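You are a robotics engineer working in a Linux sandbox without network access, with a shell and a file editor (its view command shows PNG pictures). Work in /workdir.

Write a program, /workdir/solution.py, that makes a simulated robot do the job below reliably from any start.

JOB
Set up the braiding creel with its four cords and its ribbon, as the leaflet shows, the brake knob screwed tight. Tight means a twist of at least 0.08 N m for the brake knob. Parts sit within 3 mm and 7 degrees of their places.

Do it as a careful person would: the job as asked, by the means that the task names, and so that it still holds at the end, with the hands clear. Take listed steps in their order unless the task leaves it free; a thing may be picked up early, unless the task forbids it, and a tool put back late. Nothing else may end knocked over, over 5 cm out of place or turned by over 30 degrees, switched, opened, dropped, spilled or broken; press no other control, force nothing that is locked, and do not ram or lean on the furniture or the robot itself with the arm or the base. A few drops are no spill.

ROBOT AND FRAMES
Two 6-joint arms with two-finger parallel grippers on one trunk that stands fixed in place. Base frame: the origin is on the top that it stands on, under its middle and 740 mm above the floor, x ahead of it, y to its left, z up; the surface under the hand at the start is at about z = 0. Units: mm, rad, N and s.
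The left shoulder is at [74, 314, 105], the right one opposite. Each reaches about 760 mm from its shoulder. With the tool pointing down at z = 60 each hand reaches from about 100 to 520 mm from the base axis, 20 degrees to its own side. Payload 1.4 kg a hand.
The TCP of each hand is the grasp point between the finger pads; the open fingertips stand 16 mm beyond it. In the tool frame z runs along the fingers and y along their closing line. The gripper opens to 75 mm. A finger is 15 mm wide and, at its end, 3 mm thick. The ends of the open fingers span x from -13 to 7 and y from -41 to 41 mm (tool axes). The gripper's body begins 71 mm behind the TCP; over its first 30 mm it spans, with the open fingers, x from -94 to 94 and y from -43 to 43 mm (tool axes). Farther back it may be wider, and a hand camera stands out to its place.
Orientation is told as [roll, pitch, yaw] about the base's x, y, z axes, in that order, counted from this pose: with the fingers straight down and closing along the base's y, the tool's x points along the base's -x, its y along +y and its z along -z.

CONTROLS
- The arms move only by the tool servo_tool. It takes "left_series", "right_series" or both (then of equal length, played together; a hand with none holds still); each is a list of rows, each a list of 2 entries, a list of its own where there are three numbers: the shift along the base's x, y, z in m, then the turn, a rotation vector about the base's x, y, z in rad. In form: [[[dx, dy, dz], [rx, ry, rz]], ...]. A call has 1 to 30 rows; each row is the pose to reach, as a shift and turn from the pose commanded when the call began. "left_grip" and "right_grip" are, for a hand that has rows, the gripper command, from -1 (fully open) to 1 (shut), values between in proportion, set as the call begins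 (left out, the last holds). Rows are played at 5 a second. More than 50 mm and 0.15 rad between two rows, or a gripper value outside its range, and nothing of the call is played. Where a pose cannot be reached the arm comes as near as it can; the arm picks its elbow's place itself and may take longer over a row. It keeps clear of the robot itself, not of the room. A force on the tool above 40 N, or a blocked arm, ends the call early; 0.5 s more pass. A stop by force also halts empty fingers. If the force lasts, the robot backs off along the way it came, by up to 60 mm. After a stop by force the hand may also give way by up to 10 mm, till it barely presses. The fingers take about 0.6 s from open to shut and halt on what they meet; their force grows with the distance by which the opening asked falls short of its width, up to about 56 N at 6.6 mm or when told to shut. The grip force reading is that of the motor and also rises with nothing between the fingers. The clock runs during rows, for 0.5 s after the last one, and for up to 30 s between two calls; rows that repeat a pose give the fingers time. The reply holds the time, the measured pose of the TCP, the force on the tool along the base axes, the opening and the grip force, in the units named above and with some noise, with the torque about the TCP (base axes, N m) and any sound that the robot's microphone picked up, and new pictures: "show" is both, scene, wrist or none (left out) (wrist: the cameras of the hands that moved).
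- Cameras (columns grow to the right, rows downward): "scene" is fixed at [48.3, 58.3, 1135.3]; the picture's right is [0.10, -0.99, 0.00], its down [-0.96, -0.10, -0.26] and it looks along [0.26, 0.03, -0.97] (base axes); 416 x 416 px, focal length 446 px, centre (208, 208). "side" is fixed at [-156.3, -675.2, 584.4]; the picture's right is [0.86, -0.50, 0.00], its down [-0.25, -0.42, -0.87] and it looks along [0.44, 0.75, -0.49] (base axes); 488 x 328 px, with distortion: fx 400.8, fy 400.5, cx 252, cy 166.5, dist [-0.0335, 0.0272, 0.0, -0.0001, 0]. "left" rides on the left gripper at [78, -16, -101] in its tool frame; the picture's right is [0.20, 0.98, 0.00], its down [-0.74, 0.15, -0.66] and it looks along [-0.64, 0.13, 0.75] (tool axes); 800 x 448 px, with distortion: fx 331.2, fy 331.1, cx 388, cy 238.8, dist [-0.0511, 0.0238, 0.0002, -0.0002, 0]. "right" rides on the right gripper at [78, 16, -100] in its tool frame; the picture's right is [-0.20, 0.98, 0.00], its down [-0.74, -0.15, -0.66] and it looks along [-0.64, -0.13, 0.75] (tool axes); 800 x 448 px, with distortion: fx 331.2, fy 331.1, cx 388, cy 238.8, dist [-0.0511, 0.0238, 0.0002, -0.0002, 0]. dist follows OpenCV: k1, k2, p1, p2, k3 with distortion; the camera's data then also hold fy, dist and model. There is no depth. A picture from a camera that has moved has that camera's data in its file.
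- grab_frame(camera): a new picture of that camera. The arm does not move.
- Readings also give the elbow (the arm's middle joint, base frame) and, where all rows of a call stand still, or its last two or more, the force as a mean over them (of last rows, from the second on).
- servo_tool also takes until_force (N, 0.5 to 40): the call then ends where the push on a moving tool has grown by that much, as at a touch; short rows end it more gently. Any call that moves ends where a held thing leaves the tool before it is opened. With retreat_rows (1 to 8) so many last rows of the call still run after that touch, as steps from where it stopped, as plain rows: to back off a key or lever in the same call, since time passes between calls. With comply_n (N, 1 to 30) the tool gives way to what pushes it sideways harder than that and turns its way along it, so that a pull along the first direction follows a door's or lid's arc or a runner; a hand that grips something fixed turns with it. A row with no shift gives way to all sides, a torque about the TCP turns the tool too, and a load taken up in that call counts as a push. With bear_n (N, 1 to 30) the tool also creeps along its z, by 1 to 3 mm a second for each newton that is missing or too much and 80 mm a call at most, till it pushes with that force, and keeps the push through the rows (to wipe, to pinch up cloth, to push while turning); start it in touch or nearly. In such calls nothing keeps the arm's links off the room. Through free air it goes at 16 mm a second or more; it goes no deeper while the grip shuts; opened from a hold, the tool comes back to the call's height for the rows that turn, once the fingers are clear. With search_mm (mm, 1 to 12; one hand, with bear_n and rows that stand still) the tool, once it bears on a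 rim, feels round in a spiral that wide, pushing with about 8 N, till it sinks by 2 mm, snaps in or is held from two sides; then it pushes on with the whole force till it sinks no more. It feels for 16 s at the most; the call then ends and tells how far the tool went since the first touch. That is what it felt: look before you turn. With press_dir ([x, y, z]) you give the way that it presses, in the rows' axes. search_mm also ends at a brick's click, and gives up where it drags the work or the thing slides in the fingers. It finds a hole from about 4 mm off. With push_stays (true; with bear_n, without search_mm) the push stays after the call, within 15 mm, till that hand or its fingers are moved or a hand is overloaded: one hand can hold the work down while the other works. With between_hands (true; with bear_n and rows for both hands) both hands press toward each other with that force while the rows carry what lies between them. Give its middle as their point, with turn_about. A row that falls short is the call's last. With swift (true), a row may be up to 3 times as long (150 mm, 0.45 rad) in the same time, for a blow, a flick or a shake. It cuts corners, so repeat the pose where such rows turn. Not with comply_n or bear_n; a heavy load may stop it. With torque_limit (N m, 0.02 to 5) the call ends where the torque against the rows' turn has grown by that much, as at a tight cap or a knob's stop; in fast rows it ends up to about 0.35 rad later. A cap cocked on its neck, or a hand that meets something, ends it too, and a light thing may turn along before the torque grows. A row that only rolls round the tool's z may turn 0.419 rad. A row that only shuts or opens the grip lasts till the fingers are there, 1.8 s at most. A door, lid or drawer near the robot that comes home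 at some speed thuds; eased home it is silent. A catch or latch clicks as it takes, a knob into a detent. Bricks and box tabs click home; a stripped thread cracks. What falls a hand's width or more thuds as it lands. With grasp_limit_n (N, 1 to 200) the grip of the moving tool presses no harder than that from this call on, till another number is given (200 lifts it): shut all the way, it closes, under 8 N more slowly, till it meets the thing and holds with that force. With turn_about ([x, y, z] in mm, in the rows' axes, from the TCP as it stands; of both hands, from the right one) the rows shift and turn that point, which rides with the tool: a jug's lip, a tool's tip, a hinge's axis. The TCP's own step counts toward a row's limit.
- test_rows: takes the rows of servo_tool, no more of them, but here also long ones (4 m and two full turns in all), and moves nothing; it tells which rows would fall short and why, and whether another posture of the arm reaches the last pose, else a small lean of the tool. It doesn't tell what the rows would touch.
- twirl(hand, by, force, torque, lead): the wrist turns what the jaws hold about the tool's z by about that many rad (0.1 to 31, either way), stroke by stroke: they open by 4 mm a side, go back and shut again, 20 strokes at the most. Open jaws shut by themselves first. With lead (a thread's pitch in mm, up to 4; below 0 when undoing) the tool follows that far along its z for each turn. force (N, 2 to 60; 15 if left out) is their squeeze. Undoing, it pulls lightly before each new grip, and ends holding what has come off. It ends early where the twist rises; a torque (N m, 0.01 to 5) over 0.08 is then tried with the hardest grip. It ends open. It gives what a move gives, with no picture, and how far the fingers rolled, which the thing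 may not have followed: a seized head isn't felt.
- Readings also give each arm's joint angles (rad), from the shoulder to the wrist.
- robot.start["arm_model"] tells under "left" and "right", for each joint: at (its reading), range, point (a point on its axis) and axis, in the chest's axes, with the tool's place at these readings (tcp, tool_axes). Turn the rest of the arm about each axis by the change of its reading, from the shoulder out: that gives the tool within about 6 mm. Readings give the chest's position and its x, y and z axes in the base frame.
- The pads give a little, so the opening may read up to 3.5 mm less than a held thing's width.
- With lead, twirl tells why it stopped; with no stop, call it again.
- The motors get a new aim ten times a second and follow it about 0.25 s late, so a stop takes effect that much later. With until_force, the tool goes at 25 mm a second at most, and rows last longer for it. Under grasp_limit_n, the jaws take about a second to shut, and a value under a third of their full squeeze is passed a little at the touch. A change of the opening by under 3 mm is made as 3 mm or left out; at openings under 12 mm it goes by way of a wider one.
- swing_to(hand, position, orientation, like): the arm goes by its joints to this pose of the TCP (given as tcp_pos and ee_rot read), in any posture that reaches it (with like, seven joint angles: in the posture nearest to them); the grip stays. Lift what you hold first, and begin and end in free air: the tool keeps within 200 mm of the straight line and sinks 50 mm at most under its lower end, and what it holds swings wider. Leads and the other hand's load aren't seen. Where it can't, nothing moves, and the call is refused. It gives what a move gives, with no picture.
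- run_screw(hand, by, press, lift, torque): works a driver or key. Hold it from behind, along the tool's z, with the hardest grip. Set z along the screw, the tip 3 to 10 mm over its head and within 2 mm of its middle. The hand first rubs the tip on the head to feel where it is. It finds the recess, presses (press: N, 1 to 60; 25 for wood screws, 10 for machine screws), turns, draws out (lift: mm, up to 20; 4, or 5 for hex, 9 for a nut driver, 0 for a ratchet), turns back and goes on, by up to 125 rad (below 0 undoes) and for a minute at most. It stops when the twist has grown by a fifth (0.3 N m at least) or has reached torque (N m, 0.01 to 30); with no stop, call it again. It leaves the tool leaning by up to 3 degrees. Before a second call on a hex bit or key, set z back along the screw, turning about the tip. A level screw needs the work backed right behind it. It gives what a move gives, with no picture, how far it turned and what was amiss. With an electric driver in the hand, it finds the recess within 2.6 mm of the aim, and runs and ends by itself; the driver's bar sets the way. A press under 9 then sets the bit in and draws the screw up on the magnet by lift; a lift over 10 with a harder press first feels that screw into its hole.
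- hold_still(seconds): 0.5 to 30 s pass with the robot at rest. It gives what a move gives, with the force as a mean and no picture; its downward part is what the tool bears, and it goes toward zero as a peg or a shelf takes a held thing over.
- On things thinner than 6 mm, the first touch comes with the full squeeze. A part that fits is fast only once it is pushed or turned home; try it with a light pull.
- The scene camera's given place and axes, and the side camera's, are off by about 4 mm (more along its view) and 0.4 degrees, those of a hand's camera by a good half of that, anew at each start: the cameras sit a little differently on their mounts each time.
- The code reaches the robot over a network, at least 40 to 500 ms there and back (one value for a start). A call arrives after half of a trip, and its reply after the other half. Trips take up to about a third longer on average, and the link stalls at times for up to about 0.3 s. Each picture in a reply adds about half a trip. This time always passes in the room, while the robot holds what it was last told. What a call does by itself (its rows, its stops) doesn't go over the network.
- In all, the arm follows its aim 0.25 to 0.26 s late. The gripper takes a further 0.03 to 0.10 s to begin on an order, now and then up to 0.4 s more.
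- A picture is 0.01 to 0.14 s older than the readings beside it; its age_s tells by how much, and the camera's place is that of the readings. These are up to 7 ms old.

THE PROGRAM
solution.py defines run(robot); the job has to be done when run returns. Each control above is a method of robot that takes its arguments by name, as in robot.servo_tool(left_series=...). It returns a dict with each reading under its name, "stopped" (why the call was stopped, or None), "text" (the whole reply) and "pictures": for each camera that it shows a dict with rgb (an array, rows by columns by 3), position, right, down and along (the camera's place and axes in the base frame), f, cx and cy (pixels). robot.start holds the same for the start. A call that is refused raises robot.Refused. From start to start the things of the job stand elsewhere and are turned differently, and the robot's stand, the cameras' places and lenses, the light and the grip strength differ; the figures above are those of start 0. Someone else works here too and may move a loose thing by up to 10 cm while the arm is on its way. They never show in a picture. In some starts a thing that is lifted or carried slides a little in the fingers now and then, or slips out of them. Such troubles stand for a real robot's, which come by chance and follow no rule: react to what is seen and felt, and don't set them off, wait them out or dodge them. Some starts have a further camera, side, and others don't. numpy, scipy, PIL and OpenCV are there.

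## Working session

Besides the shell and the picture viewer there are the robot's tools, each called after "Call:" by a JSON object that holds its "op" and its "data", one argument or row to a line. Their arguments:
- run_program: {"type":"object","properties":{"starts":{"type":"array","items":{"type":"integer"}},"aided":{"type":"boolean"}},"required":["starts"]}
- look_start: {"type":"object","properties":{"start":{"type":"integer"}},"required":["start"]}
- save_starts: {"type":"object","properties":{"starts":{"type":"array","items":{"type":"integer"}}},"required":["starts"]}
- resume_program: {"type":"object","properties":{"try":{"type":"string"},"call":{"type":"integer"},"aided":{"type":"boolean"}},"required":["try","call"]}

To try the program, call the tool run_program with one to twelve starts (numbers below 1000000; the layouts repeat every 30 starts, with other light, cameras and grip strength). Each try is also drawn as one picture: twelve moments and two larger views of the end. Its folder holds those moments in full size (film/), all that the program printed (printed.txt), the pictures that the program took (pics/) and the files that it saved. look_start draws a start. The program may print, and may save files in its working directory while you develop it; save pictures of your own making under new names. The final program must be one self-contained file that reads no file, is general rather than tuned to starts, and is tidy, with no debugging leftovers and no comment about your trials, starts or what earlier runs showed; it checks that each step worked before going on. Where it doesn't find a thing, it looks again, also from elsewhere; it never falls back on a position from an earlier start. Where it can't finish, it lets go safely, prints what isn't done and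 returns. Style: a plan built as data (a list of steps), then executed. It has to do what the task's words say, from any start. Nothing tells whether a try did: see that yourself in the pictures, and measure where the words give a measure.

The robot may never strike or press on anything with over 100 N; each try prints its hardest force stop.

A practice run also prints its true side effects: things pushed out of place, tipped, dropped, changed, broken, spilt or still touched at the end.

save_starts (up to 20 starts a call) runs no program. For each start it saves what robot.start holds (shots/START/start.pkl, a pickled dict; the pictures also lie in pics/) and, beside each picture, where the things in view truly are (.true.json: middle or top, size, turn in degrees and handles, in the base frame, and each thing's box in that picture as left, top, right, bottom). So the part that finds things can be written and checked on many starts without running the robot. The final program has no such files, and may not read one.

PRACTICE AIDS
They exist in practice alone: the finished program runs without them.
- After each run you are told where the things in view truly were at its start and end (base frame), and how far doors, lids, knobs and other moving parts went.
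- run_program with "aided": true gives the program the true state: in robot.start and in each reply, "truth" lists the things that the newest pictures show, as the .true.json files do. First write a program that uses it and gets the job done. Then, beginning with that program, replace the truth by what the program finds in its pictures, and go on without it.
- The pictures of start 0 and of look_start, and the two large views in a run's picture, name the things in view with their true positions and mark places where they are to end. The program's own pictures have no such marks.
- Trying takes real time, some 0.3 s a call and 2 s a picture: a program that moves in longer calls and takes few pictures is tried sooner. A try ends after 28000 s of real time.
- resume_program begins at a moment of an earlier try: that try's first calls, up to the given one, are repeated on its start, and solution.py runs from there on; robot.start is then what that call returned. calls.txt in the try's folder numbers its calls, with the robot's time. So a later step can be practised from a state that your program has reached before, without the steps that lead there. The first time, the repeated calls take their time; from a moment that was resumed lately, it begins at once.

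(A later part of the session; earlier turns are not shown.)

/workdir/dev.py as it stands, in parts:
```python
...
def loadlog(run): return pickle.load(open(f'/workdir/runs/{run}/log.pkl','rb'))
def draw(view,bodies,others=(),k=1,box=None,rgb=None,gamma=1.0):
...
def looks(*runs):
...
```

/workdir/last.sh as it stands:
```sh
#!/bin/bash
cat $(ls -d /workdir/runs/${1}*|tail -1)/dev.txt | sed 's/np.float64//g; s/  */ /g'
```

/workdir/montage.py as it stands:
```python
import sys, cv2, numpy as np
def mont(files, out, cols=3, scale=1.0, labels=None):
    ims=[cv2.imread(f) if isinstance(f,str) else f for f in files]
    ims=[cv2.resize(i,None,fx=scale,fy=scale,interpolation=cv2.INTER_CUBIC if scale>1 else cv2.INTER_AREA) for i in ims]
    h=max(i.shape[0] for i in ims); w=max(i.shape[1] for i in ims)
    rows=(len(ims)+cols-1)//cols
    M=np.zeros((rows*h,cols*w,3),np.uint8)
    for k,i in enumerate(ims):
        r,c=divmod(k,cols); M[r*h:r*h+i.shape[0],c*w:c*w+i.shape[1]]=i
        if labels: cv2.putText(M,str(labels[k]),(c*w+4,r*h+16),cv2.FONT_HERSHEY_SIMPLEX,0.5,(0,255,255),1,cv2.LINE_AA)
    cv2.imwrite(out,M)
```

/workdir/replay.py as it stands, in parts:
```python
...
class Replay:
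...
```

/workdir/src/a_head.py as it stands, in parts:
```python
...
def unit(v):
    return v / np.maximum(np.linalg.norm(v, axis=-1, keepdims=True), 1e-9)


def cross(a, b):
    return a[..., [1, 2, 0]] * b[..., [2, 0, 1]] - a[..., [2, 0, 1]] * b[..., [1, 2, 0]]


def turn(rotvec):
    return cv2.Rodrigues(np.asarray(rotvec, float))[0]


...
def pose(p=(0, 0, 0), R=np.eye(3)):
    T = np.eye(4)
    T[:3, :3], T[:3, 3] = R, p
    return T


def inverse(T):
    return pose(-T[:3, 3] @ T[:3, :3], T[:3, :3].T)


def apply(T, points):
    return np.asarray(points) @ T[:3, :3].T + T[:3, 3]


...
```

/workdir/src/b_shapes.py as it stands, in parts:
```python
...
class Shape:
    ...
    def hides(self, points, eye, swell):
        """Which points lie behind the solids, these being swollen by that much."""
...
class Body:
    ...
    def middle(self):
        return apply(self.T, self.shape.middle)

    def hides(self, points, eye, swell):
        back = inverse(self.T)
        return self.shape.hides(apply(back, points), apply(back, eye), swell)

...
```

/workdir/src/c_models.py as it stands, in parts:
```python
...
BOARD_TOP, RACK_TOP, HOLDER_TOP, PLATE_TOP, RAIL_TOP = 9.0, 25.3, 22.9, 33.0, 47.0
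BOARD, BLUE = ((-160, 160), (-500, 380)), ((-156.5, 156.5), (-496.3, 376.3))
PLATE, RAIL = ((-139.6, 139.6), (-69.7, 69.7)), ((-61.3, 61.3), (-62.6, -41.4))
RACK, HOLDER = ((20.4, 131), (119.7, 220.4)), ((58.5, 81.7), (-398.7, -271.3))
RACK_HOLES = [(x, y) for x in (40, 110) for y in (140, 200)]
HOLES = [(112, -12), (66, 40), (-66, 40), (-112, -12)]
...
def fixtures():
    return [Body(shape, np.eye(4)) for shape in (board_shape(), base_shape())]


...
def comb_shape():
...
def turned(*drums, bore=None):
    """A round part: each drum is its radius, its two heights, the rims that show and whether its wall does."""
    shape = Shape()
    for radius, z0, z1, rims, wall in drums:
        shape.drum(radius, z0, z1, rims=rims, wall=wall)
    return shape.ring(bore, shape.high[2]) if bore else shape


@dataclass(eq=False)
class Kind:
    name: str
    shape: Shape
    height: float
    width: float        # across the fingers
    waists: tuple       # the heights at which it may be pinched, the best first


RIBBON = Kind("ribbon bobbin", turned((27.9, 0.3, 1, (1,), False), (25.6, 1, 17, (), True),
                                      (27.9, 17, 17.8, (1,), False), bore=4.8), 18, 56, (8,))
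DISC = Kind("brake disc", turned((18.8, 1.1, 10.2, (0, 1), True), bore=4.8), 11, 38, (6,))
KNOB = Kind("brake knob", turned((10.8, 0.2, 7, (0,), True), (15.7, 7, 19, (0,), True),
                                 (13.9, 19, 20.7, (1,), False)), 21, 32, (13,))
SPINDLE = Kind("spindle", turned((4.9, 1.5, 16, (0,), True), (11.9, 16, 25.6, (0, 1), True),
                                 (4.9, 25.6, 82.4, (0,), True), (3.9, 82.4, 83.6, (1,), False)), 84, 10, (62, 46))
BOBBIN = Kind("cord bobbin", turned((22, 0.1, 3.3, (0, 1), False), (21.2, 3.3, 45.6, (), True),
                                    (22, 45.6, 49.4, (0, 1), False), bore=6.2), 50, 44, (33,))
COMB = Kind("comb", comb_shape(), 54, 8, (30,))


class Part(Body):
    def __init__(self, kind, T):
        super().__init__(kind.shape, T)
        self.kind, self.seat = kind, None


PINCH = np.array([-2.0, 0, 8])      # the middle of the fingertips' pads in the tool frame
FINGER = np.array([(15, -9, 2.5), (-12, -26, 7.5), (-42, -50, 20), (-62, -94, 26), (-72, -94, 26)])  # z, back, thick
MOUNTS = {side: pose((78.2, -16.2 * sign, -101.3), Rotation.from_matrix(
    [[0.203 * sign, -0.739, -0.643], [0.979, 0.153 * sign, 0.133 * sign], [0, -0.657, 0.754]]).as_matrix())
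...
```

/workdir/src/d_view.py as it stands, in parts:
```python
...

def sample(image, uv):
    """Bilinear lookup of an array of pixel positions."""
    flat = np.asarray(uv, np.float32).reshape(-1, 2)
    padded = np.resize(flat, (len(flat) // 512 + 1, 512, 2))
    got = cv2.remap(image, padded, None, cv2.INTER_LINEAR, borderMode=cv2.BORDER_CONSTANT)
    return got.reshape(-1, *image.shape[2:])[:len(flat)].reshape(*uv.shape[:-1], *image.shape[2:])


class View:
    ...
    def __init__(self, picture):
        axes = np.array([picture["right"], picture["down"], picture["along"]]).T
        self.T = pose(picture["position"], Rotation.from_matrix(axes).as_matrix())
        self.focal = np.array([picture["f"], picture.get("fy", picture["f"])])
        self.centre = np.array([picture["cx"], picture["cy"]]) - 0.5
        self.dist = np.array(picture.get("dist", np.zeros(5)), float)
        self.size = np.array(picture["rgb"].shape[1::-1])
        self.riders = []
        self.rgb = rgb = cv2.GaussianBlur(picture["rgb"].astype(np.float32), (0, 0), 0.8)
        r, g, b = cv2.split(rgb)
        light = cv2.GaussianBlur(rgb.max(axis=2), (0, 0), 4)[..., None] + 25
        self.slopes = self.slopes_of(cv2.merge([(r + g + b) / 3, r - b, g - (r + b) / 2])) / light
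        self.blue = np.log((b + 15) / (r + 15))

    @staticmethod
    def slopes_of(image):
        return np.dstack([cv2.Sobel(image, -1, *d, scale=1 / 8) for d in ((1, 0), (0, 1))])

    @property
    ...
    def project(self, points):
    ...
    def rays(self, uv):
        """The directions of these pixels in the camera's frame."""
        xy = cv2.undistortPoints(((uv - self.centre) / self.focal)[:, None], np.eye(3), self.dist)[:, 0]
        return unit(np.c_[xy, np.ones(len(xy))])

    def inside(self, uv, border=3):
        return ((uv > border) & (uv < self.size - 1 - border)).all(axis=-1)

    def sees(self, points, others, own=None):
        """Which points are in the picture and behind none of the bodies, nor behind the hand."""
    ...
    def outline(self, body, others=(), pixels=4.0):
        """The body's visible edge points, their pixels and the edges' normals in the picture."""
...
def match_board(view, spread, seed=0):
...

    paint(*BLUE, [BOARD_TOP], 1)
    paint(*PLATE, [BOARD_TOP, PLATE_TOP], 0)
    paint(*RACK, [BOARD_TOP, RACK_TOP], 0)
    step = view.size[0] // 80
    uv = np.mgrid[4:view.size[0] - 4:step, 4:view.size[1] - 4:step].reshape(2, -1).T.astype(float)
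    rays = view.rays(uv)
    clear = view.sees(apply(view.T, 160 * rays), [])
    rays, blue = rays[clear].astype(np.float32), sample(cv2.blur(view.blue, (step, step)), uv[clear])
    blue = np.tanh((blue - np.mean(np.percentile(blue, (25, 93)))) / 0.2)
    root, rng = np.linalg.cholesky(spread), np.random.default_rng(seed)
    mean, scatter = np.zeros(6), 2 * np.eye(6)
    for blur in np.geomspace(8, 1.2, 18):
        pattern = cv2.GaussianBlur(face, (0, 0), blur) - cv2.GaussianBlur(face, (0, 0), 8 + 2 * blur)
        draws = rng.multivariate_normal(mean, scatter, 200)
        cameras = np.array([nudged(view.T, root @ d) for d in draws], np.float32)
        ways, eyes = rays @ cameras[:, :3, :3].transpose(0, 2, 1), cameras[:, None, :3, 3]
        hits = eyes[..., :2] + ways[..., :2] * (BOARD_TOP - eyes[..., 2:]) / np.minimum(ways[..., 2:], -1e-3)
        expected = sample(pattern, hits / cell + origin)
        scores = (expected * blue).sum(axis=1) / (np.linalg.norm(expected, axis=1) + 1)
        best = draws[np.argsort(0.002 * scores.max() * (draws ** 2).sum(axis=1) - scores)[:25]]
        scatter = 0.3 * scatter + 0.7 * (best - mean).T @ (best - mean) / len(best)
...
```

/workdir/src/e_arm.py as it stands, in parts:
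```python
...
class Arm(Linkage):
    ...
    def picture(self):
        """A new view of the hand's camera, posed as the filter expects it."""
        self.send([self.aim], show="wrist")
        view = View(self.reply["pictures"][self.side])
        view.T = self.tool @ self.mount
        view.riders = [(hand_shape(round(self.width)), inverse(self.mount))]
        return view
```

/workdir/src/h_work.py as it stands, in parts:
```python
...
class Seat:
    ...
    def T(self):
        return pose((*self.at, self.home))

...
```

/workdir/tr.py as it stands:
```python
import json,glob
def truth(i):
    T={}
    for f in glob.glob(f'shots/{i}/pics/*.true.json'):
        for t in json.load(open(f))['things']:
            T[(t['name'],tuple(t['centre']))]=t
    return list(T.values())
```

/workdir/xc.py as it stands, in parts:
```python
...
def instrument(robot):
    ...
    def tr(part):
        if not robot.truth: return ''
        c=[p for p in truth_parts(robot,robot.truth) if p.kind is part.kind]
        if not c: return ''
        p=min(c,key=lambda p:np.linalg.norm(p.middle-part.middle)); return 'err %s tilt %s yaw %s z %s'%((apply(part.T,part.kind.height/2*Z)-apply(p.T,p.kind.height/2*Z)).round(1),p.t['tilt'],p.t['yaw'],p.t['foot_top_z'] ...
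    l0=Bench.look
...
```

View /workdir/v/a.png

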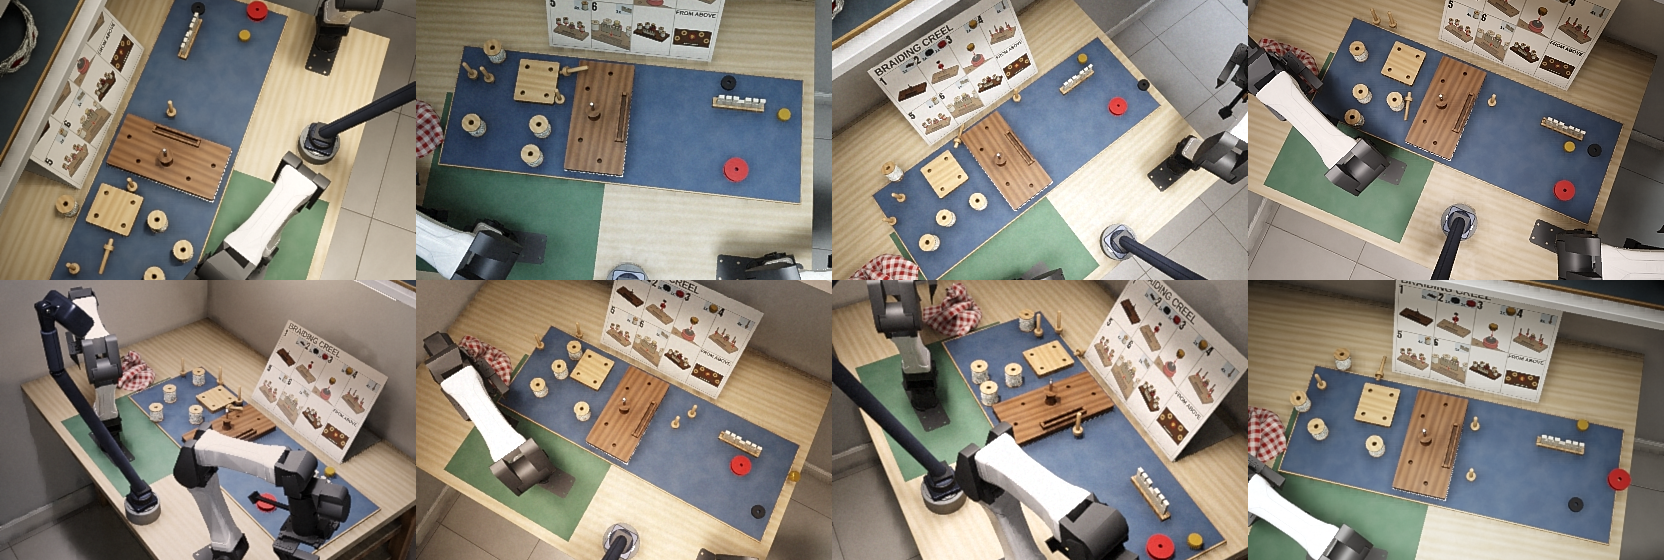

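```bash
cd /workdir; cat >> dev.py <<'E'
KINDS={'creel spindle':SPINDLE,'guide comb':COMB,'cord bobbin':BOBBIN,'ribbon bobbin':RIBBON,'brake disc':DISC,'brake knob':KNOB}
RUNS=[r for r in sorted(os.listdir('/workdir/runs')) if r.startswith('023')]
def true_parts(run):
    L=loadlog(run); T={}
    for l in L:
        for t in (l[2].get('truth') or []) if isinstance(l[2],dict) else []: T[t['name'],tuple(t['centre'])]=t
    t=[t for t in T.values() if t['name']=='creel base'][0]; S=inverse(pose([*t['centre'][:2],0],turn(np.radians(t['yaw'])*Z))); out=[]
    for t in T.values():
        if t['name'] in KINDS:
            k=KINDS[t['name']]; p=Part(k,S@pose(t['centre'],turn(np.radians(t['yaw'])*Z))@pose(-k.height/2*Z)); p.t=t; p.c=apply(S,t['centre']); out.append(p)
    return out
E
cat > t29.py <<'E'
from dev import *
F=fixtures(); st={}
g=np.array([(x,y,9.) for x in range(-145,150,20) for y in range(-490,370,20)])
for run in RUNS:
    P=true_parts(run)
    for v in looks(run):
        if v.d['sup'][0]<.6*v.d['sup'][1]: continue
        s=v.sees(g,F); ref=np.median(np.log(sample(v.rgb,v.project(g[s]))+10),axis=0)
        def feat(pts): c=np.log(sample(v.rgb,v.project(pts))+10)-ref; return np.c_[c.mean(1),c[:,0]-c[:,1],c[:,1]-c[:,2]]
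        st.setdefault('ref',[]).append([np.exp(ref)-10]); st.setdefault('board',[]).append(feat(g[s][::5]))
        for n,pts in (('plate',[(x,y,33.) for x in (-120,-90,90,120) for y in(-30,20,60)]),('table',[(x,y,0.) for x in (175,200) for y in(250,300,350,-400,-450)])):
            pts=np.array(pts); st.setdefault(n,[]).append(feat(pts[v.sees(pts,F+P)]))
        for p in P:
            if p.t['tilt']>3: continue
            k=p.kind; a=np.arange(6)*np.pi/3
            pts={SPINDLE:[(0,0,z) for z in (21,40,55,70)],COMB:[(x,0,28) for x in(-40,-15,15,40)]}.get(k) or np.c_[np.cos(a)*k.width*.3,np.sin(a)*k.width*.3,0*a+k.height*.7]
            pts=apply(p.T,pts); pts=pts[v.sees(pts,F+[q for q in P if q is not p])]
            if len(pts)>3 and np.linalg.norm(p.p-v.p)<520: st.setdefault(k.name,[]).append(feat(pts))
for k,x in st.items():
    x=np.vstack(x); print('%-14s'%k,len(x),*[np.percentile(x[:,i],(3,20,50,80,97)).round(2) for i in range(3)])
E
python t29.py
```

```text
ref            118 [ 75.65 100.52 119.87 135.93 152.43] [ 90.34 112.77 131.58 150.78 166.21] [107.99 130.74 152.49 168.16 188.85]
board          6050 [-1.   -0.31 -0.    0.14  0.35] [-0.08 -0.04 -0.01  0.03  0.29] [-0.11 -0.05 -0.02  0.02  0.37]
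plate          817 [-0.27 -0.05  0.05  0.19  0.41] [0.24 0.31 0.36 0.41 0.5 ] [0.33 0.43 0.49 0.54 0.6 ]
table          489 [-0.32  0.17  0.28  0.41  0.57] [0.11 0.16 0.2  0.25 0.31] [0.21 0.27 0.31 0.36 0.46]
spindle        532 [-0.36 -0.03  0.14  0.3   0.46] [0.16 0.22 0.28 0.34 0.45] [0.31 0.39 0.45 0.52 0.63]
cord bobbin    903 [-1.12 -0.26  0.17  0.42  0.62] [0.08 0.15 0.22 0.29 0.42] [0.16 0.24 0.35 0.46 0.58]
ribbon bobbin  268 [-1.14 -0.74 -0.49 -0.34 -0.06] [1.   1.2  1.36 1.47 1.58] [0.13 0.19 0.21 0.24 0.26]
brake disc     232 [-1.82 -1.47 -0.99 -0.74 -0.56] [0.09 0.13 0.15 0.16 0.21] [0.1  0.12 0.14 0.17 0.19]
comb           192 [-0.68  0.06  0.18  0.25  0.36] [0.12 0.15 0.18 0.21 0.23] [0.19 0.22 0.25 0.27 0.3 ]
brake knob     240 [-0.71 -0.35 -0.1   0.06  0.28] [0.19 0.25 0.31 0.37 0.45] [0.65 0.98 1.05 1.11 1.17]
```

```bash
cd /workdir; python - <<'E'
s=open('src/c_models.py').read()
a=s.index("@dataclass(eq=False)\nclass Kind"); b=s.index("class Part(Body)")
s=s[:a]+'''@dataclass(eq=False)
class Kind:
    name: str
    count: int
    shape: Shape
    width: float        # across the fingers
    waists: tuple       # the heights at which it may be pinched, the best first
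    tint: tuple         # lightness, red over green and green over blue, as logarithms, beside the board's
    rests: tuple        # how it may lie other than upright: its tilt in degrees and the height of its middle


RIBBON = Kind("ribbon bobbin", 1, turned((27.9, 0.3, 1, (1,), False), (25.6, 1, 17, (), True),
                                         (27.9, 17, 17.8, (1,), False), bore=4.8),
              56, (8,), (-0.5, 1.35, 0.2), ((20, 16), (50, 27), (90, 28)))
DISC = Kind("brake disc", 1, turned((18.8, 1.1, 10.2, (0, 1), True), bore=4.8),
            38, (6,), (-1.1, 0.15, 0.14), ((20, 11), (50, 18), (90, 19)))
KNOB = Kind("brake knob", 1, turned((10.8, 0.2, 7, (0,), True), (15.7, 7, 19, (0,), True),
                                    (13.9, 19, 20.7, (1,), False)),
            32, (13,), (-0.1, 0.3, 1.0), ((25, 14), (55, 15), (90, 16), (155, 15), (180, 10.5)))
SPINDLE = Kind("spindle", 4, turned((4.9, 1.5, 16, (0,), True), (11.9, 16, 25.6, (0, 1), True),
                                    (4.9, 25.6, 82.4, (0,), True), (3.9, 82.4, 83.6, (1,), False)),
               10, (62, 46), (0.15, 0.28, 0.45), ((63, 23), (98, 10)))
BOBBIN = Kind("cord bobbin", 4, turned((22, 0.1, 3.3, (0, 1), False), (21.2, 3.3, 45.6, (), True),
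                                       (22, 45.6, 49.4, (0, 1), False), bore=6.2),
              44, (33,), (0.15, 0.22, 0.35), ((20, 30), (90, 22)))
COMB = Kind("comb", 1, comb_shape(), 8, (30,), (0.15, 0.18, 0.25), ((90, 4),))
KINDS = (RIBBON, KNOB, DISC, COMB, BOBBIN, SPINDLE)


'''+s[b:]
open('src/c_models.py','w').write(s)

s=open('src/d_view.py').read()
s=s.replace('''        self.rgb = rgb = cv2.GaussianBlur(picture["rgb"].astype(np.float32), (0, 0), 0.8)
        r, g, b = cv2.split(rgb)
        light = cv2.GaussianBlur(rgb.max(axis=2), (0, 0), 4)[..., None] + 25
        self.slopes = self.slopes_of(cv2.merge([(r + g + b) / 3, r - b, g - (r + b) / 2])) / light
        self.blue = np.log((b + 15) / (r + 15))

    @staticmethod
    def slopes_of(image):
        return np.dstack([cv2.Sobel(image, -1, *d, scale=1 / 8) for d in ((1, 0), (0, 1))])
''','''        self.rgb = rgb = blurred(picture["rgb"].astype(np.float32), 0.8)
        r, g, b = cv2.split(rgb)
        colours = cv2.merge([(r + g + b) / 3, r - b, g - (r + b) / 2])
        self.slopes = np.dstack([cv2.Sobel(colours, -1, *d, scale=1 / 8) for d in ((1, 0), (0, 1))])
        self.slopes /= blurred(rgb.max(axis=2), 4)[..., None] + 25
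        r, g, b = cv2.split(np.log(rgb + 10))
        self.tints = cv2.merge([(r + g + b) / 3, r - g, g - b])
''')
s=s.replace('''def sample(image, uv):''','''def blurred(image, sigma):
    return cv2.GaussianBlur(image, (0, 0), sigma)


def sample(image, uv):''')
s=s.replace("sample(cv2.blur(view.blue, (step, step)), uv[clear])","-sample(cv2.blur(view.tints, (step, step)), uv[clear])[:, 1:].sum(axis=1)")
s=s.replace("    rays, blue = rays[clear].astype(np.float32), -sample(","    rays = rays[clear].astype(np.float32)\n    blue = -sample(")
s=s.replace("cv2.GaussianBlur(face, (0, 0), blur) - cv2.GaussianBlur(face, (0, 0), 8 + 2 * blur)","blurred(face, blur) - blurred(face, 8 + 2 * blur)")
s=s.replace("padded = np.resize(flat, (len(flat) // 512 + 1, 512, 2))","padded = np.pad(flat, ((0, 512 - len(flat) % 512), (0, 0))).reshape(-1, 512, 2)")
open('src/d_view.py','w').write(s)
for f in ('xc.py','dev.py'):
    s=open(f).read().replace('k.height','HT[k.name]').replace('part.kind.height','HT[part.kind.name]').replace('p.kind.height','HT[p.kind.name]').replace('KINDS','TK')
    s=s.replace("TK={","HT={'spindle':84,'comb':54,'cord bobbin':50,'ribbon bobbin':18,'brake disc':11,'brake knob':21}\nTK={",1)
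    open(f,'w').write(s)
E
cat > src/d_zsearch.py <<'E'
# ---------------------------------------------------------------- searching pictures for parts

def ground(xy):
    """The height of what a loose part would rest on at these places."""
    height = np.zeros(len(xy))
    for sides, top in ((BOARD, BOARD_TOP), (HOLDER, HOLDER_TOP), (RACK, RACK_TOP), (PLATE, PLATE_TOP)):
        low, high = np.transpose(sides)
        height[((xy > low) & (xy < high)).all(axis=1)] = top
    return height


@cache
def templates(kind):
    """For each 10 degrees from its axis, points and tangents of the edges that show of a part, about its middle."""
    shape, found = kind.shape, []
    for angle in np.radians(np.arange(0, 181, 10)):
        eye = shape.middle + 350 * np.array([np.sin(angle), 0, np.cos(angle)]) + 0.01 * X
        points, tangents = shape.edges(eye, 0.002)
        length = np.linalg.norm(cross(tangents, unit(eye - points)), axis=1)
        length *= (kind is COMB) | ~shape.hides(points, eye, -0.2)
        picks = np.searchsorted(np.cumsum(length), (np.arange(40) + 0.5) / 40 * length.sum())
        found.append(np.vstack([points[picks] - shape.middle, tangents[picks]]))
    return np.array(found, np.float32)


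def core(kind):
    """Points well inside a part, about its middle."""
    if kind in (SPINDLE, COMB):
        return np.outer((-25, -10, 10, 25), Z if kind is SPINDLE else X)
    return 0.3 * kind.width * np.array([X, Y, -X, -Y])


class Search:
    """Rates many poses of a part at once by those edges and colours that nothing known explains."""

    def __init__(self, views, known):
        self.views, self.known, self.grain, self.open = views, [], {}, {}
        for view in views:
            gx, gy = view.slopes[..., :3], view.slopes[..., 3:]
            grain = np.dstack([(gx * gx - gy * gy).sum(axis=2), 2 * (gx * gy).sum(axis=2)])
            self.grain[view] = grain / (blurred((view.slopes ** 2).sum(axis=2), 2.5)[..., None] + 0.015 ** 2)
            uv = np.mgrid[2:view.size[0]:4, 2:view.size[1]:4].T.astype(float)
            clear = view.sees(apply(view.T, 160 * view.rays(uv.reshape(-1, 2))), []).reshape(uv.shape[:2])
            self.open[view] = cv2.resize(clear.astype(np.float32), tuple(view.size))
        for body in known:
            self.explain(body)

    def explain(self, body):
        self.known.append(body)
        for view, mask in self.open.items():
            uv = view.outline(body, self.known, 1.5)[1].round().astype(np.int32)
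            for spot in uv.tolist():
                cv2.circle(mask, spot, 2, 0, -1)
            if isinstance(body, Part) and len(uv) > 2:
                cv2.fillConvexPoly(mask, cv2.convexHull(uv), 0)

    def likeness(self, kind, view):
        """An image of how well each pixel's colour suits that kind, and of where it counts."""
        tint = np.array(kind.tint, np.float32)
        spread = np.r_[0.7, 0.09 + 0.15 * tint[1:]].astype(np.float32)
        return np.dstack([np.exp(-0.5 * (((view.tints - tint) / spread) ** 2).sum(axis=2)), np.ones(tint.shape[1:])
                          * self.open[view]]) if False else np.dstack(
            [np.exp(-0.5 * (((view.tints - tint) / spread) ** 2).sum(axis=2)) * self.open[view], self.open[view]])

    def layers(self, kind, blur):
        return [(view, self.likeness(kind, view),
                 np.dstack([blurred(self.grain[view] * mask[..., None], blur) * (0.3 + 0.3 * blur), mask]))
                for view, mask in self.open.items()]

    @staticmethod
    def rate(kind, layers, middles, frames):
        """A mark from 0 to about 1 for each pose of the part's middle."""
        total, weight = np.zeros(len(middles)), np.full(len(middles), 0.5)
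        for view, likeness, edges in layers:
            centre = view.project(middles)
            seen = np.flatnonzero(view.inside(centre))
            way, R = view.p - middles[seen], frames[seen].copy()
            if kind is not COMB:
                R[:, 1] = unit(cross(R[:, 2], way))
                R[:, 0] = cross(R[:, 1], R[:, 2])
            angles = np.degrees(np.arccos(np.clip((unit(way) * R[:, 2]).sum(axis=1), -1, 1)))
            centre = centre[seen, None].astype(np.float32)
            to_pixels = (view.project(middles[seen, None] + R) - centre).astype(np.float32)
            colour = sample(likeness, centre + core(kind) @ to_pixels).sum(axis=1)
            marks = templates(kind)[(angles / 10).round().astype(int)] @ to_pixels
            got, u, v = sample(edges, centre + marks[:, :40]), marks[:, 40:, 0], marks[:, 40:, 1]
            agreement = (got[..., 0] * (v * v - u * u) - got[..., 1] * 2 * u * v) / (u * u + v * v + 1e-6)
            worth = np.minimum(view.focal[0] / np.linalg.norm(way, axis=1), 1) ** 2
            total[seen] += worth * agreement.mean(axis=1) * (colour[:, 0] + 0.05) / (colour[:, 1] + 0.15)
            weight[seen] += worth * got[..., 2].mean(axis=1)
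        return total / weight

    def places(self, layers, points):
        """Those of the points that have the part's colour in most of the views that show them."""
        sums = sum(sample(blurred(likeness, 1.5), view.project(points)) for view, likeness, _ in layers)
        return points[sums[:, 0] > 0.3 * sums[:, 1] + 0.1]

    def candidates(self, kind, rests, area):
        """The likeliest poses of such a part, resting in one of these ways within the area."""
        xy = np.mgrid[slice(*area[0], 5.0), slice(*area[1], 5.0)].reshape(2, -1).T
        layers, rng, found = self.layers(kind, 2.5), np.random.default_rng(0), []
        for tilt, height in rests:
            places = np.c_[xy, ground(xy) + height]
            if kind is SPINDLE and tilt == 0:
                places = np.vstack([places, np.c_[RACK_HOLES + HOLES, [52] * 4 + [59] * 4]])
            if kind is COMB:
                places = np.vstack([places, [*np.mean(HOLDER, axis=1), 36]])
            places = self.places(layers, places)
            turns = 1 if tilt % 180 == 0 and kind is not COMB else 24 if kind in (SPINDLE, COMB) else 12
            for azimuth in np.arange(turns) * 2 * np.pi / turns:
                R = (turn(azimuth * Z) @ turn(np.radians(tilt) * X)).T
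                marks = self.rate(kind, layers, places, np.tile(R, (len(places), 1, 1)))
                found += [(marks[i], places[i], R) for i in np.argsort(-marks)[:200]]
        kept = []
        for mark, place, R in sorted(found, key=lambda f: -f[0]):
            if len(kept) < 30 and all(np.linalg.norm(place - p) + 15 * np.linalg.norm(R - Q) > 14 for p, Q in kept):
                kept.append((place, R))
        if not kept:
            return []
        middles, frames = map(np.array, zip(*kept))
        for blur in (2.5, 1.2):
            layers = self.layers(kind, blur)
            for size in blur * np.geomspace(1.2, 0.4, 5):
                steps = size * rng.normal(size=(30, 1, 6)) * (np.arange(30) > 0)[:, None, None]
                twists = Rotation.from_rotvec(steps[:, 0, 3:] / kind.shape.reach).as_matrix()[:, None]
                places, turned_ = middles + steps[..., :3], frames @ twists
                marks = self.rate(kind, layers, places.reshape(-1, 3), turned_.reshape(-1, 3, 3)).reshape(30, -1)
                best = marks.argmax(axis=0), np.arange(len(middles))
                middles, frames, marks = places[best], turned_[best], marks[best]
        return [(marks[i], pose(middles[i], frames[i].T) @ pose(-kind.shape.middle)) for i in np.argsort(-marks)]


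E
cat > t30.py <<'E'
from dev import *
import time,sys
F=fixtures()
g=np.array([(x,y,9.) for x in range(-145,150,20) for y in range(-490,370,20)])
def views_of(run):
    V=[v for v in looks(run) if v.d['sup'][0]>.6*v.d['sup'][1]]
    for v in V: v.tints-=np.median(sample(v.tints,v.project(g[v.sees(g,F)])),axis=0)
    return V
AREA=((-200,240),(-560,490))
if __name__=='__main__':
  for run in RUNS[:int(sys.argv[1])]:
    P=true_parts(run); V=views_of(run); t=time.time(); S=Search(V,F); print(run,'%.1f'%(time.time()-t))
    for k in KINDS:
        t=time.time(); C=S.candidates(k,[(0,k.shape.middle[2])],AREA); s=''; used=[]
        for m,T in C:
            b=Part(k,T)
            if any(np.linalg.norm(b.middle-u.middle)<25 for u in used): continue
            used.append(b); p=min((p for p in P if p.kind is k),key=lambda p:np.linalg.norm(p.c-b.middle)); e=np.linalg.norm(p.c-b.middle)
            if len(used)<=k.count+2: s+=' %.2f%s'%(m,'(%.0f)'%e if e<15 else 'x')
            if e<15: S.explain(b)
        print('  ',k.name,s,'%.1fs'%(time.time()-t))
E
python t30.py 3
```

```text
023_start37 0.7
   ribbon bobbin  0.49(3) 0.18x 0.06x 0.7s
   brake knob  0.46(1) 0.6s
   brake disc  0.59(1) 0.14x 0.13x 0.7s
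   comb  0.25(11) 0.19x 0.19x 4.6s
   cord bobbin  0.40(0) 0.34(2) 0.28(2) 0.23(2) 0.15x 0.14x 1.0s
   spindle  0.40(1) 0.38(1) 0.34(1) 0.09x 0.08x 0.07x 1.0s
023_start39 0.7
   ribbon bobbin  0.59(3) 0.06x 0.04x 0.7s
   brake knob  0.42(0) 0.6s
   brake disc  0.09(2) 0.07x 0.07x 0.7s
   comb  0.24x 0.21(12) 0.20x 4.1s
   cord bobbin  0.34(2) 0.32(2) 0.31(1) 0.28(1) 0.18x 0.17x 1.0s
   spindle  0.36(4) 0.34(3) 0.33(1) 0.12x 0.11x 0.10x 1.0s
023_start43 0.7
   ribbon bobbin  0.56(7) 0.05x 0.02x 0.6s
   brake knob  0.18(7) 0.5s
   brake disc  0.45(4) 0.15x 0.14x 0.6s
   comb  0.22(8) 0.22x 0.19x 4.0s
   cord bobbin  0.38(1) 0.38(1) 0.36(2) 0.16(2) 0.15x 0.15x 0.9s
   spindle  0.38(2) 0.35(1) 0.33(1) 0.22x 0.16x 0.12x 0.8s
```

```bash
cd /workdir; ./last.sh 019 | tail -32 | cut -c1-200; N=$(grep look runs/019*/dev.txt | tail -9 | sed 's/.*#\([0-9]*\).*/\1/' | paste -sd' '); echo $N; python - <<E
import replay,cv2
from montage import mont
R=replay.Replay('019'); N=[int(a) for a in "$N".split()]
mont([cv2.imread(R.files[n,'right'])[::-1,::-1] for n in N[:5] if (n,'right') in R.files][:4],'v/a.png',2)
E
```

```text
 look r #282 d1.2 [ 2.1 -0. -0.3 -3.3 -6.2 -3.3] 0.93/82 0.48/50 0.60/244 held 0.63/200 [ -0.4 -56.2 48.2]err [5.8 0.2 0.2] tilt 1 yaw -179.0 z [47.0, 103.0]
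 #283 miss [ 0.5 -0.1 -2.5 -7.8 5.8 -2.1] F [-1.1, -1.9, -0.5] M [-0.04, 0.01, 0.01] w 7.6 26.5 [ 0.3 -52.4 47.7]
 #284 miss [ 1. -2. -3.5 -0.2 -1.5 -5.8] F [-0.5, -0.6, -1.6] M [0.02, -0.02, 0.0] w 7.6 26.5 [ 1. -54.1 46.8]
 #285 miss [-0.2 -1.3 -3.9 -3.2 -0.4 0.8] F [0.1, -1.7, -1.5] M [0.02, 0.04, 0.02] w 7.6 26.7 [ -0.1 -53.4 46.4]
 #286 miss [-0.7 -2.4 6.6 -0.1 -1.4 0.4] F [1.6, 0.3, 1.8] M [-0.05, 0.07, 0.02] w 7.6 26.4 [ -0.7 -54.4 45.9]
 look r #288 d1.1 [0.3 1.3 0.2 0.2 3. 0. ] 0.92/81 0.17/58 0.30/238 held 0.56/200 [ -0.6 -55.1 50.6]err [8. 4.7 1.6] tilt 2 yaw -179.0 z [48.0, 104.0]
 #289 miss [ -1.1 -2.8 -3.4 -10.2 7.3 -2. ] F [-0.4, -1.2, -0.9] M [-0.02, -0.01, 0.02] w 7.6 26.4 [ -1.3 -55.2 51.9]
 #290 miss [-2. -3.5 0.1 -8.2 5.4 -1. ] F [0.7, -0.1, 0.2] M [0.0, 0.0, 0.0] w 7.6 26.2 [ -2.2 -55.8 50.4]
 look r #291 d0.9 [ 1.4 -0.7 -0.4 -3.3 -3.1 -1.4] 0.94/82 0.52/52 0.55/253 held 0.52/200 [ -0.6 -56.9 50.5]err [ 5.5 -0.6 0.5] tilt 0 yaw -179.0 z [50.0, 104.0]
 #292 miss [-0.3 -0.8 -0.3 -0.8 4.8 -0.3] F [-1.3, -0.6, -0.4] M [-0.04, -0.01, -0.01] w 7.6 26.7 [ -0.5 -52.8 50. ]
 #293 miss [-0.2 -0.6 0.1 -0.5 1.9 1.6] F [-1.4, -0.5, -1.4] M [0.03, 0.0, 0.01] w 7.6 26.3 [ -0.3 -52.6 50.4]
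 #294 miss [-0.8 -1.8 6.3 2.3 1.3 0.8] F [1.9, 2.6, 3.7] M [-0.01, 0.14, 0.04] w 7.6 26.7 [ -0.8 -53.8 45.6]
 look r #296 d1.1 [ 0.1 2. -1.9 -0.5 -1.2 0.1] 0.92/83 0.34/57 0.36/247 held 0.50/200 [ 0.6 -50. 58. ]err [ 6.6 5.1 -1. ] tilt 0 yaw -179.0 z [58.0, 113.0]
 #297 miss [ -2.3 -4.2 -8.2 -24.1 17.3 -1.7] F [-0.1, 0.2, -0.8] M [-0.06, -0.01, 0.01] w 7.6 26.7 [ -2.9 -57. 47. ]
 #298 miss [ -2.1 -1.6 -2.7 -12.8 9.4 1.1] F [1.3, 0.6, -0.5] M [-0.04, 0.01, 0.0] w 7.6 26.4 [ -2.4 -54. 47.6]
 look r #299 d1.1 [ 0.8 -2.1 0.5 -2. -0.8 -2.2] 0.93/83 0.49/51 0.57/257 held 0.64/200 [ -1.6 -56.5 48.2]err [ 5.7 -0.1 0.2] tilt 0 yaw -179.0 z [48.0, 102.0]
 #300 miss [-0.5 -0.9 -1.9 -8.7 5.6 -0.3] F [-0.7, -2.0, -0.9] M [-0.04, 0.0, 0.06] w 7.6 26.7 [ -0.7 -53.2 48.3]
 #301 miss [-0.5 -2.1 -2.3 -5.7 3.7 -0.3] F [0.8, 2.0, -0.9] M [-0.03, 0.04, -0.01] w 7.6 26.3 [ -0.7 -54.3 47.9]
 #302 miss [ 0.3 0.2 -2.4 -4.4 1.7 -1.3] F [-0.7, -1.4, -1.7] M [-0.01, -0.05, 0.05] w 7.6 26.6 [ 0.2 -52. 47.9]
 #303 miss [-0.3 -1.8 6.4 -0.7 0.5 -3.8] F [1.9, 1.8, 2.1] M [-0.03, 0.08, 0.02] w 7.6 26.7 [ -0.4 -53.9 45.7]
Traceback (most recent call last):
 File "solution.py", line 1186, in run
 try: (globals().get('main') or _run)(px)
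 ~~~~~~~~~~~~~~~~~~~~~~~~~~~~~~~^^^^
 File "solution.py", line 1154, in main
 s=Seat(COMB,SLOT,47.3,33); c=carry(w,get(COMB)[0],s.T,s.rise); P('MARK',len(robot.log)-1); w.insert(c.arm,c.goal,s)
 ~~~~~~~~^^^^^^^^^^^^^^^^
 File "solution.py", line 1040, in insert
 raise Trouble("does not go in")
<run_path>.Trouble: does not go in

cpu 13 s, 303 calls
268 271 276 279 282 288 291 296 299
```

View /workdir/v/a.png

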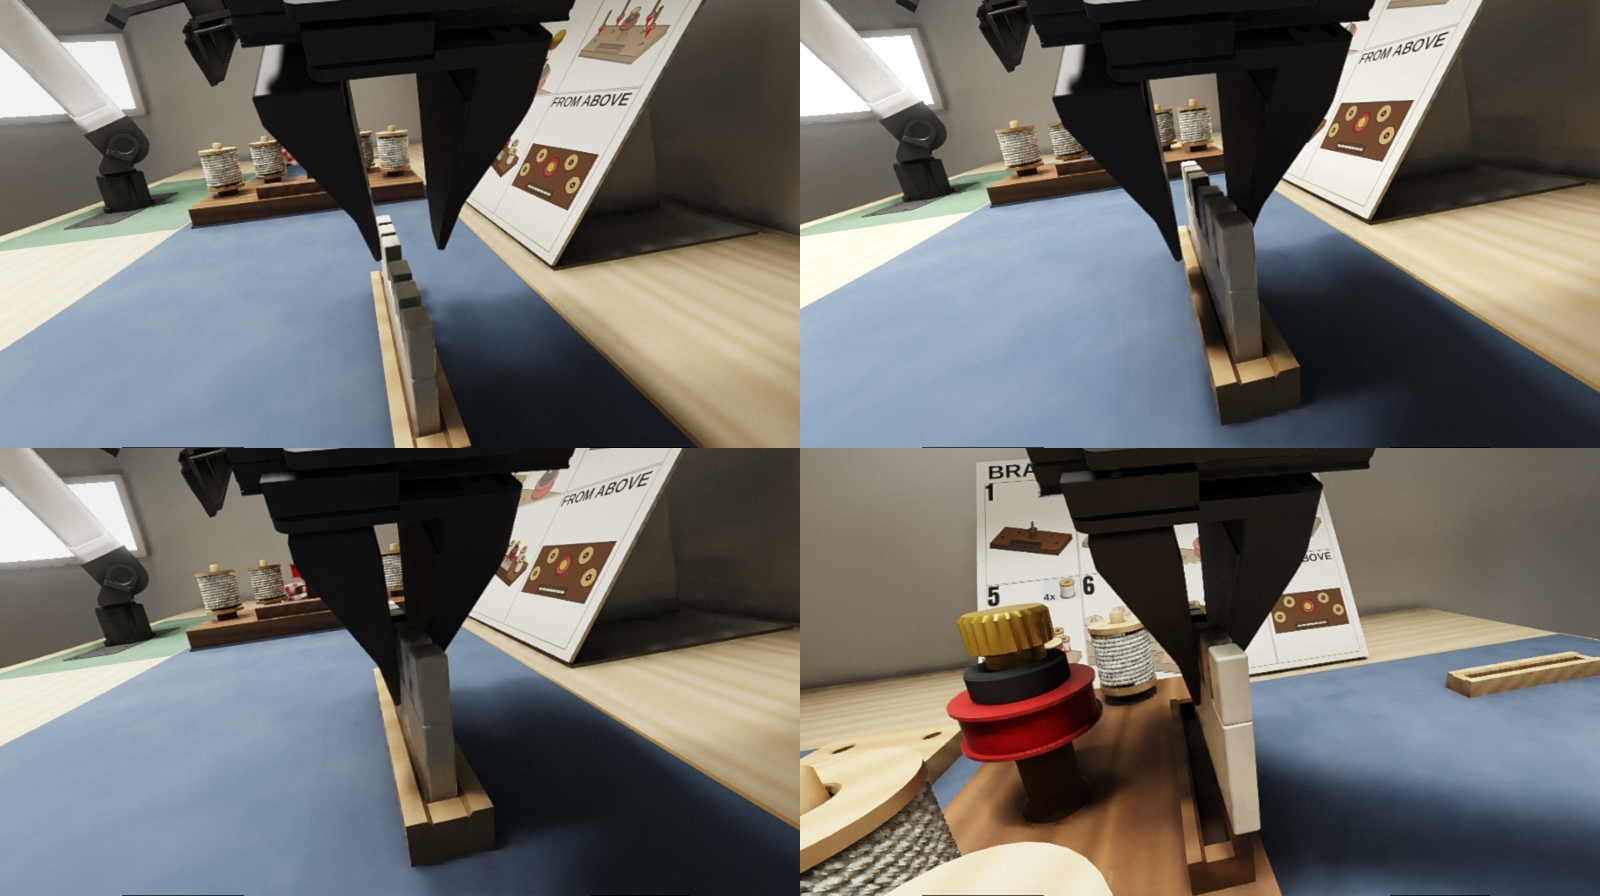

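```bash
cd /workdir; ./last.sh 019 | grep -A16 '===== comb' | grep -v miss | cut -c1-200; python - <<'E'
from dev import *
import replay
V=[v for v in looks('023_start37')]
F=fixtures(); c=[p for p in true_parts('023_start37') if p.kind is COMB][0]
ims=[]
for v in (V[10],V[9]):
    u=v.project(c.middle); ims.append(cv2.resize(v.raw[int(u[1])-50:int(u[1])+50,int(u[0])-90:int(u[0])+90,::-1],None,fx=4.4,fy=4.4,interpolation=cv2.INTER_CUBIC)[::-1,::-1])
    ims.append(draw(v,[c,F[0]],F+[c],4.4,(int(u[0])-90,int(u[1])-50,int(u[0])+90,int(u[1])+50),v.raw)[::-1,::-1])
mont(ims,'v/a.png',2); print(c.t)
E
```

```text
===== comb r t32 r-79/50 c3.2
 look r #268 d2.7 [ -1.4 -2.2 -3.4 1.9 -12.9 -5.1] 0.93/141 0.77/2 0.86/108 
 locate comb 0.76/171 [ 0. 2.9 -0.3 1.8 -0.2 0.8] [ 70. -332.1 8.7] err [ 0. 2.8 -0.3] tilt 0 yaw -90.0 z [9.0, 63.0]
 look r #271 d1.7 [-1. -0.5 -1.1 2.5 0.4 -2.6] 0.92/141 0.30/3 0.80/80 
 locate comb 0.70/243 [ 0.1 0.5 -0.3 0.3 0.9 0.4] [ 70.1 -331.6 8.5] err [ 0.2 3.3 -0.5] tilt 0 yaw -90.0 z [9.0, 63.0]
 #275 grip F [-2.7, -1.2, 0.0] M [-0.02, 0.0, -0.02] w 7.6 27.4 
 look r #276 d1.4 [-0.4 0.2 -0.3 0.1 -2.4 0.7] 0.92/152 0.79/96 
 locate comb 0.78/129 [ 1.5 2.7 -0.3 1.2 -0.5 -9.2] [ 71.6 -328.9 8.1] err [ 0.6 6. -0.9] tilt 0 yaw -90.0 z [9.0, 63.0]
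MARK 277
 look r #279 d2.2 [-0.3 -0.8 0.3 -2.3 13.7 -1.9] 0.87/86 0.20/56 0.33/238 held 0.66/200 [ -5.4 -54.7 61. ]err [6.3 5.5 2.9] tilt 1 yaw -179.0 z [58.0, 113.0]
{'name': 'guide comb', 'centre': [410.0, -175.0, 36.0], 'size': [110.0, 8.0, 54.0], 'yaw': -90.0, 'tilt': 0, 'foot_top_z': [9.0, 63.0]}
```

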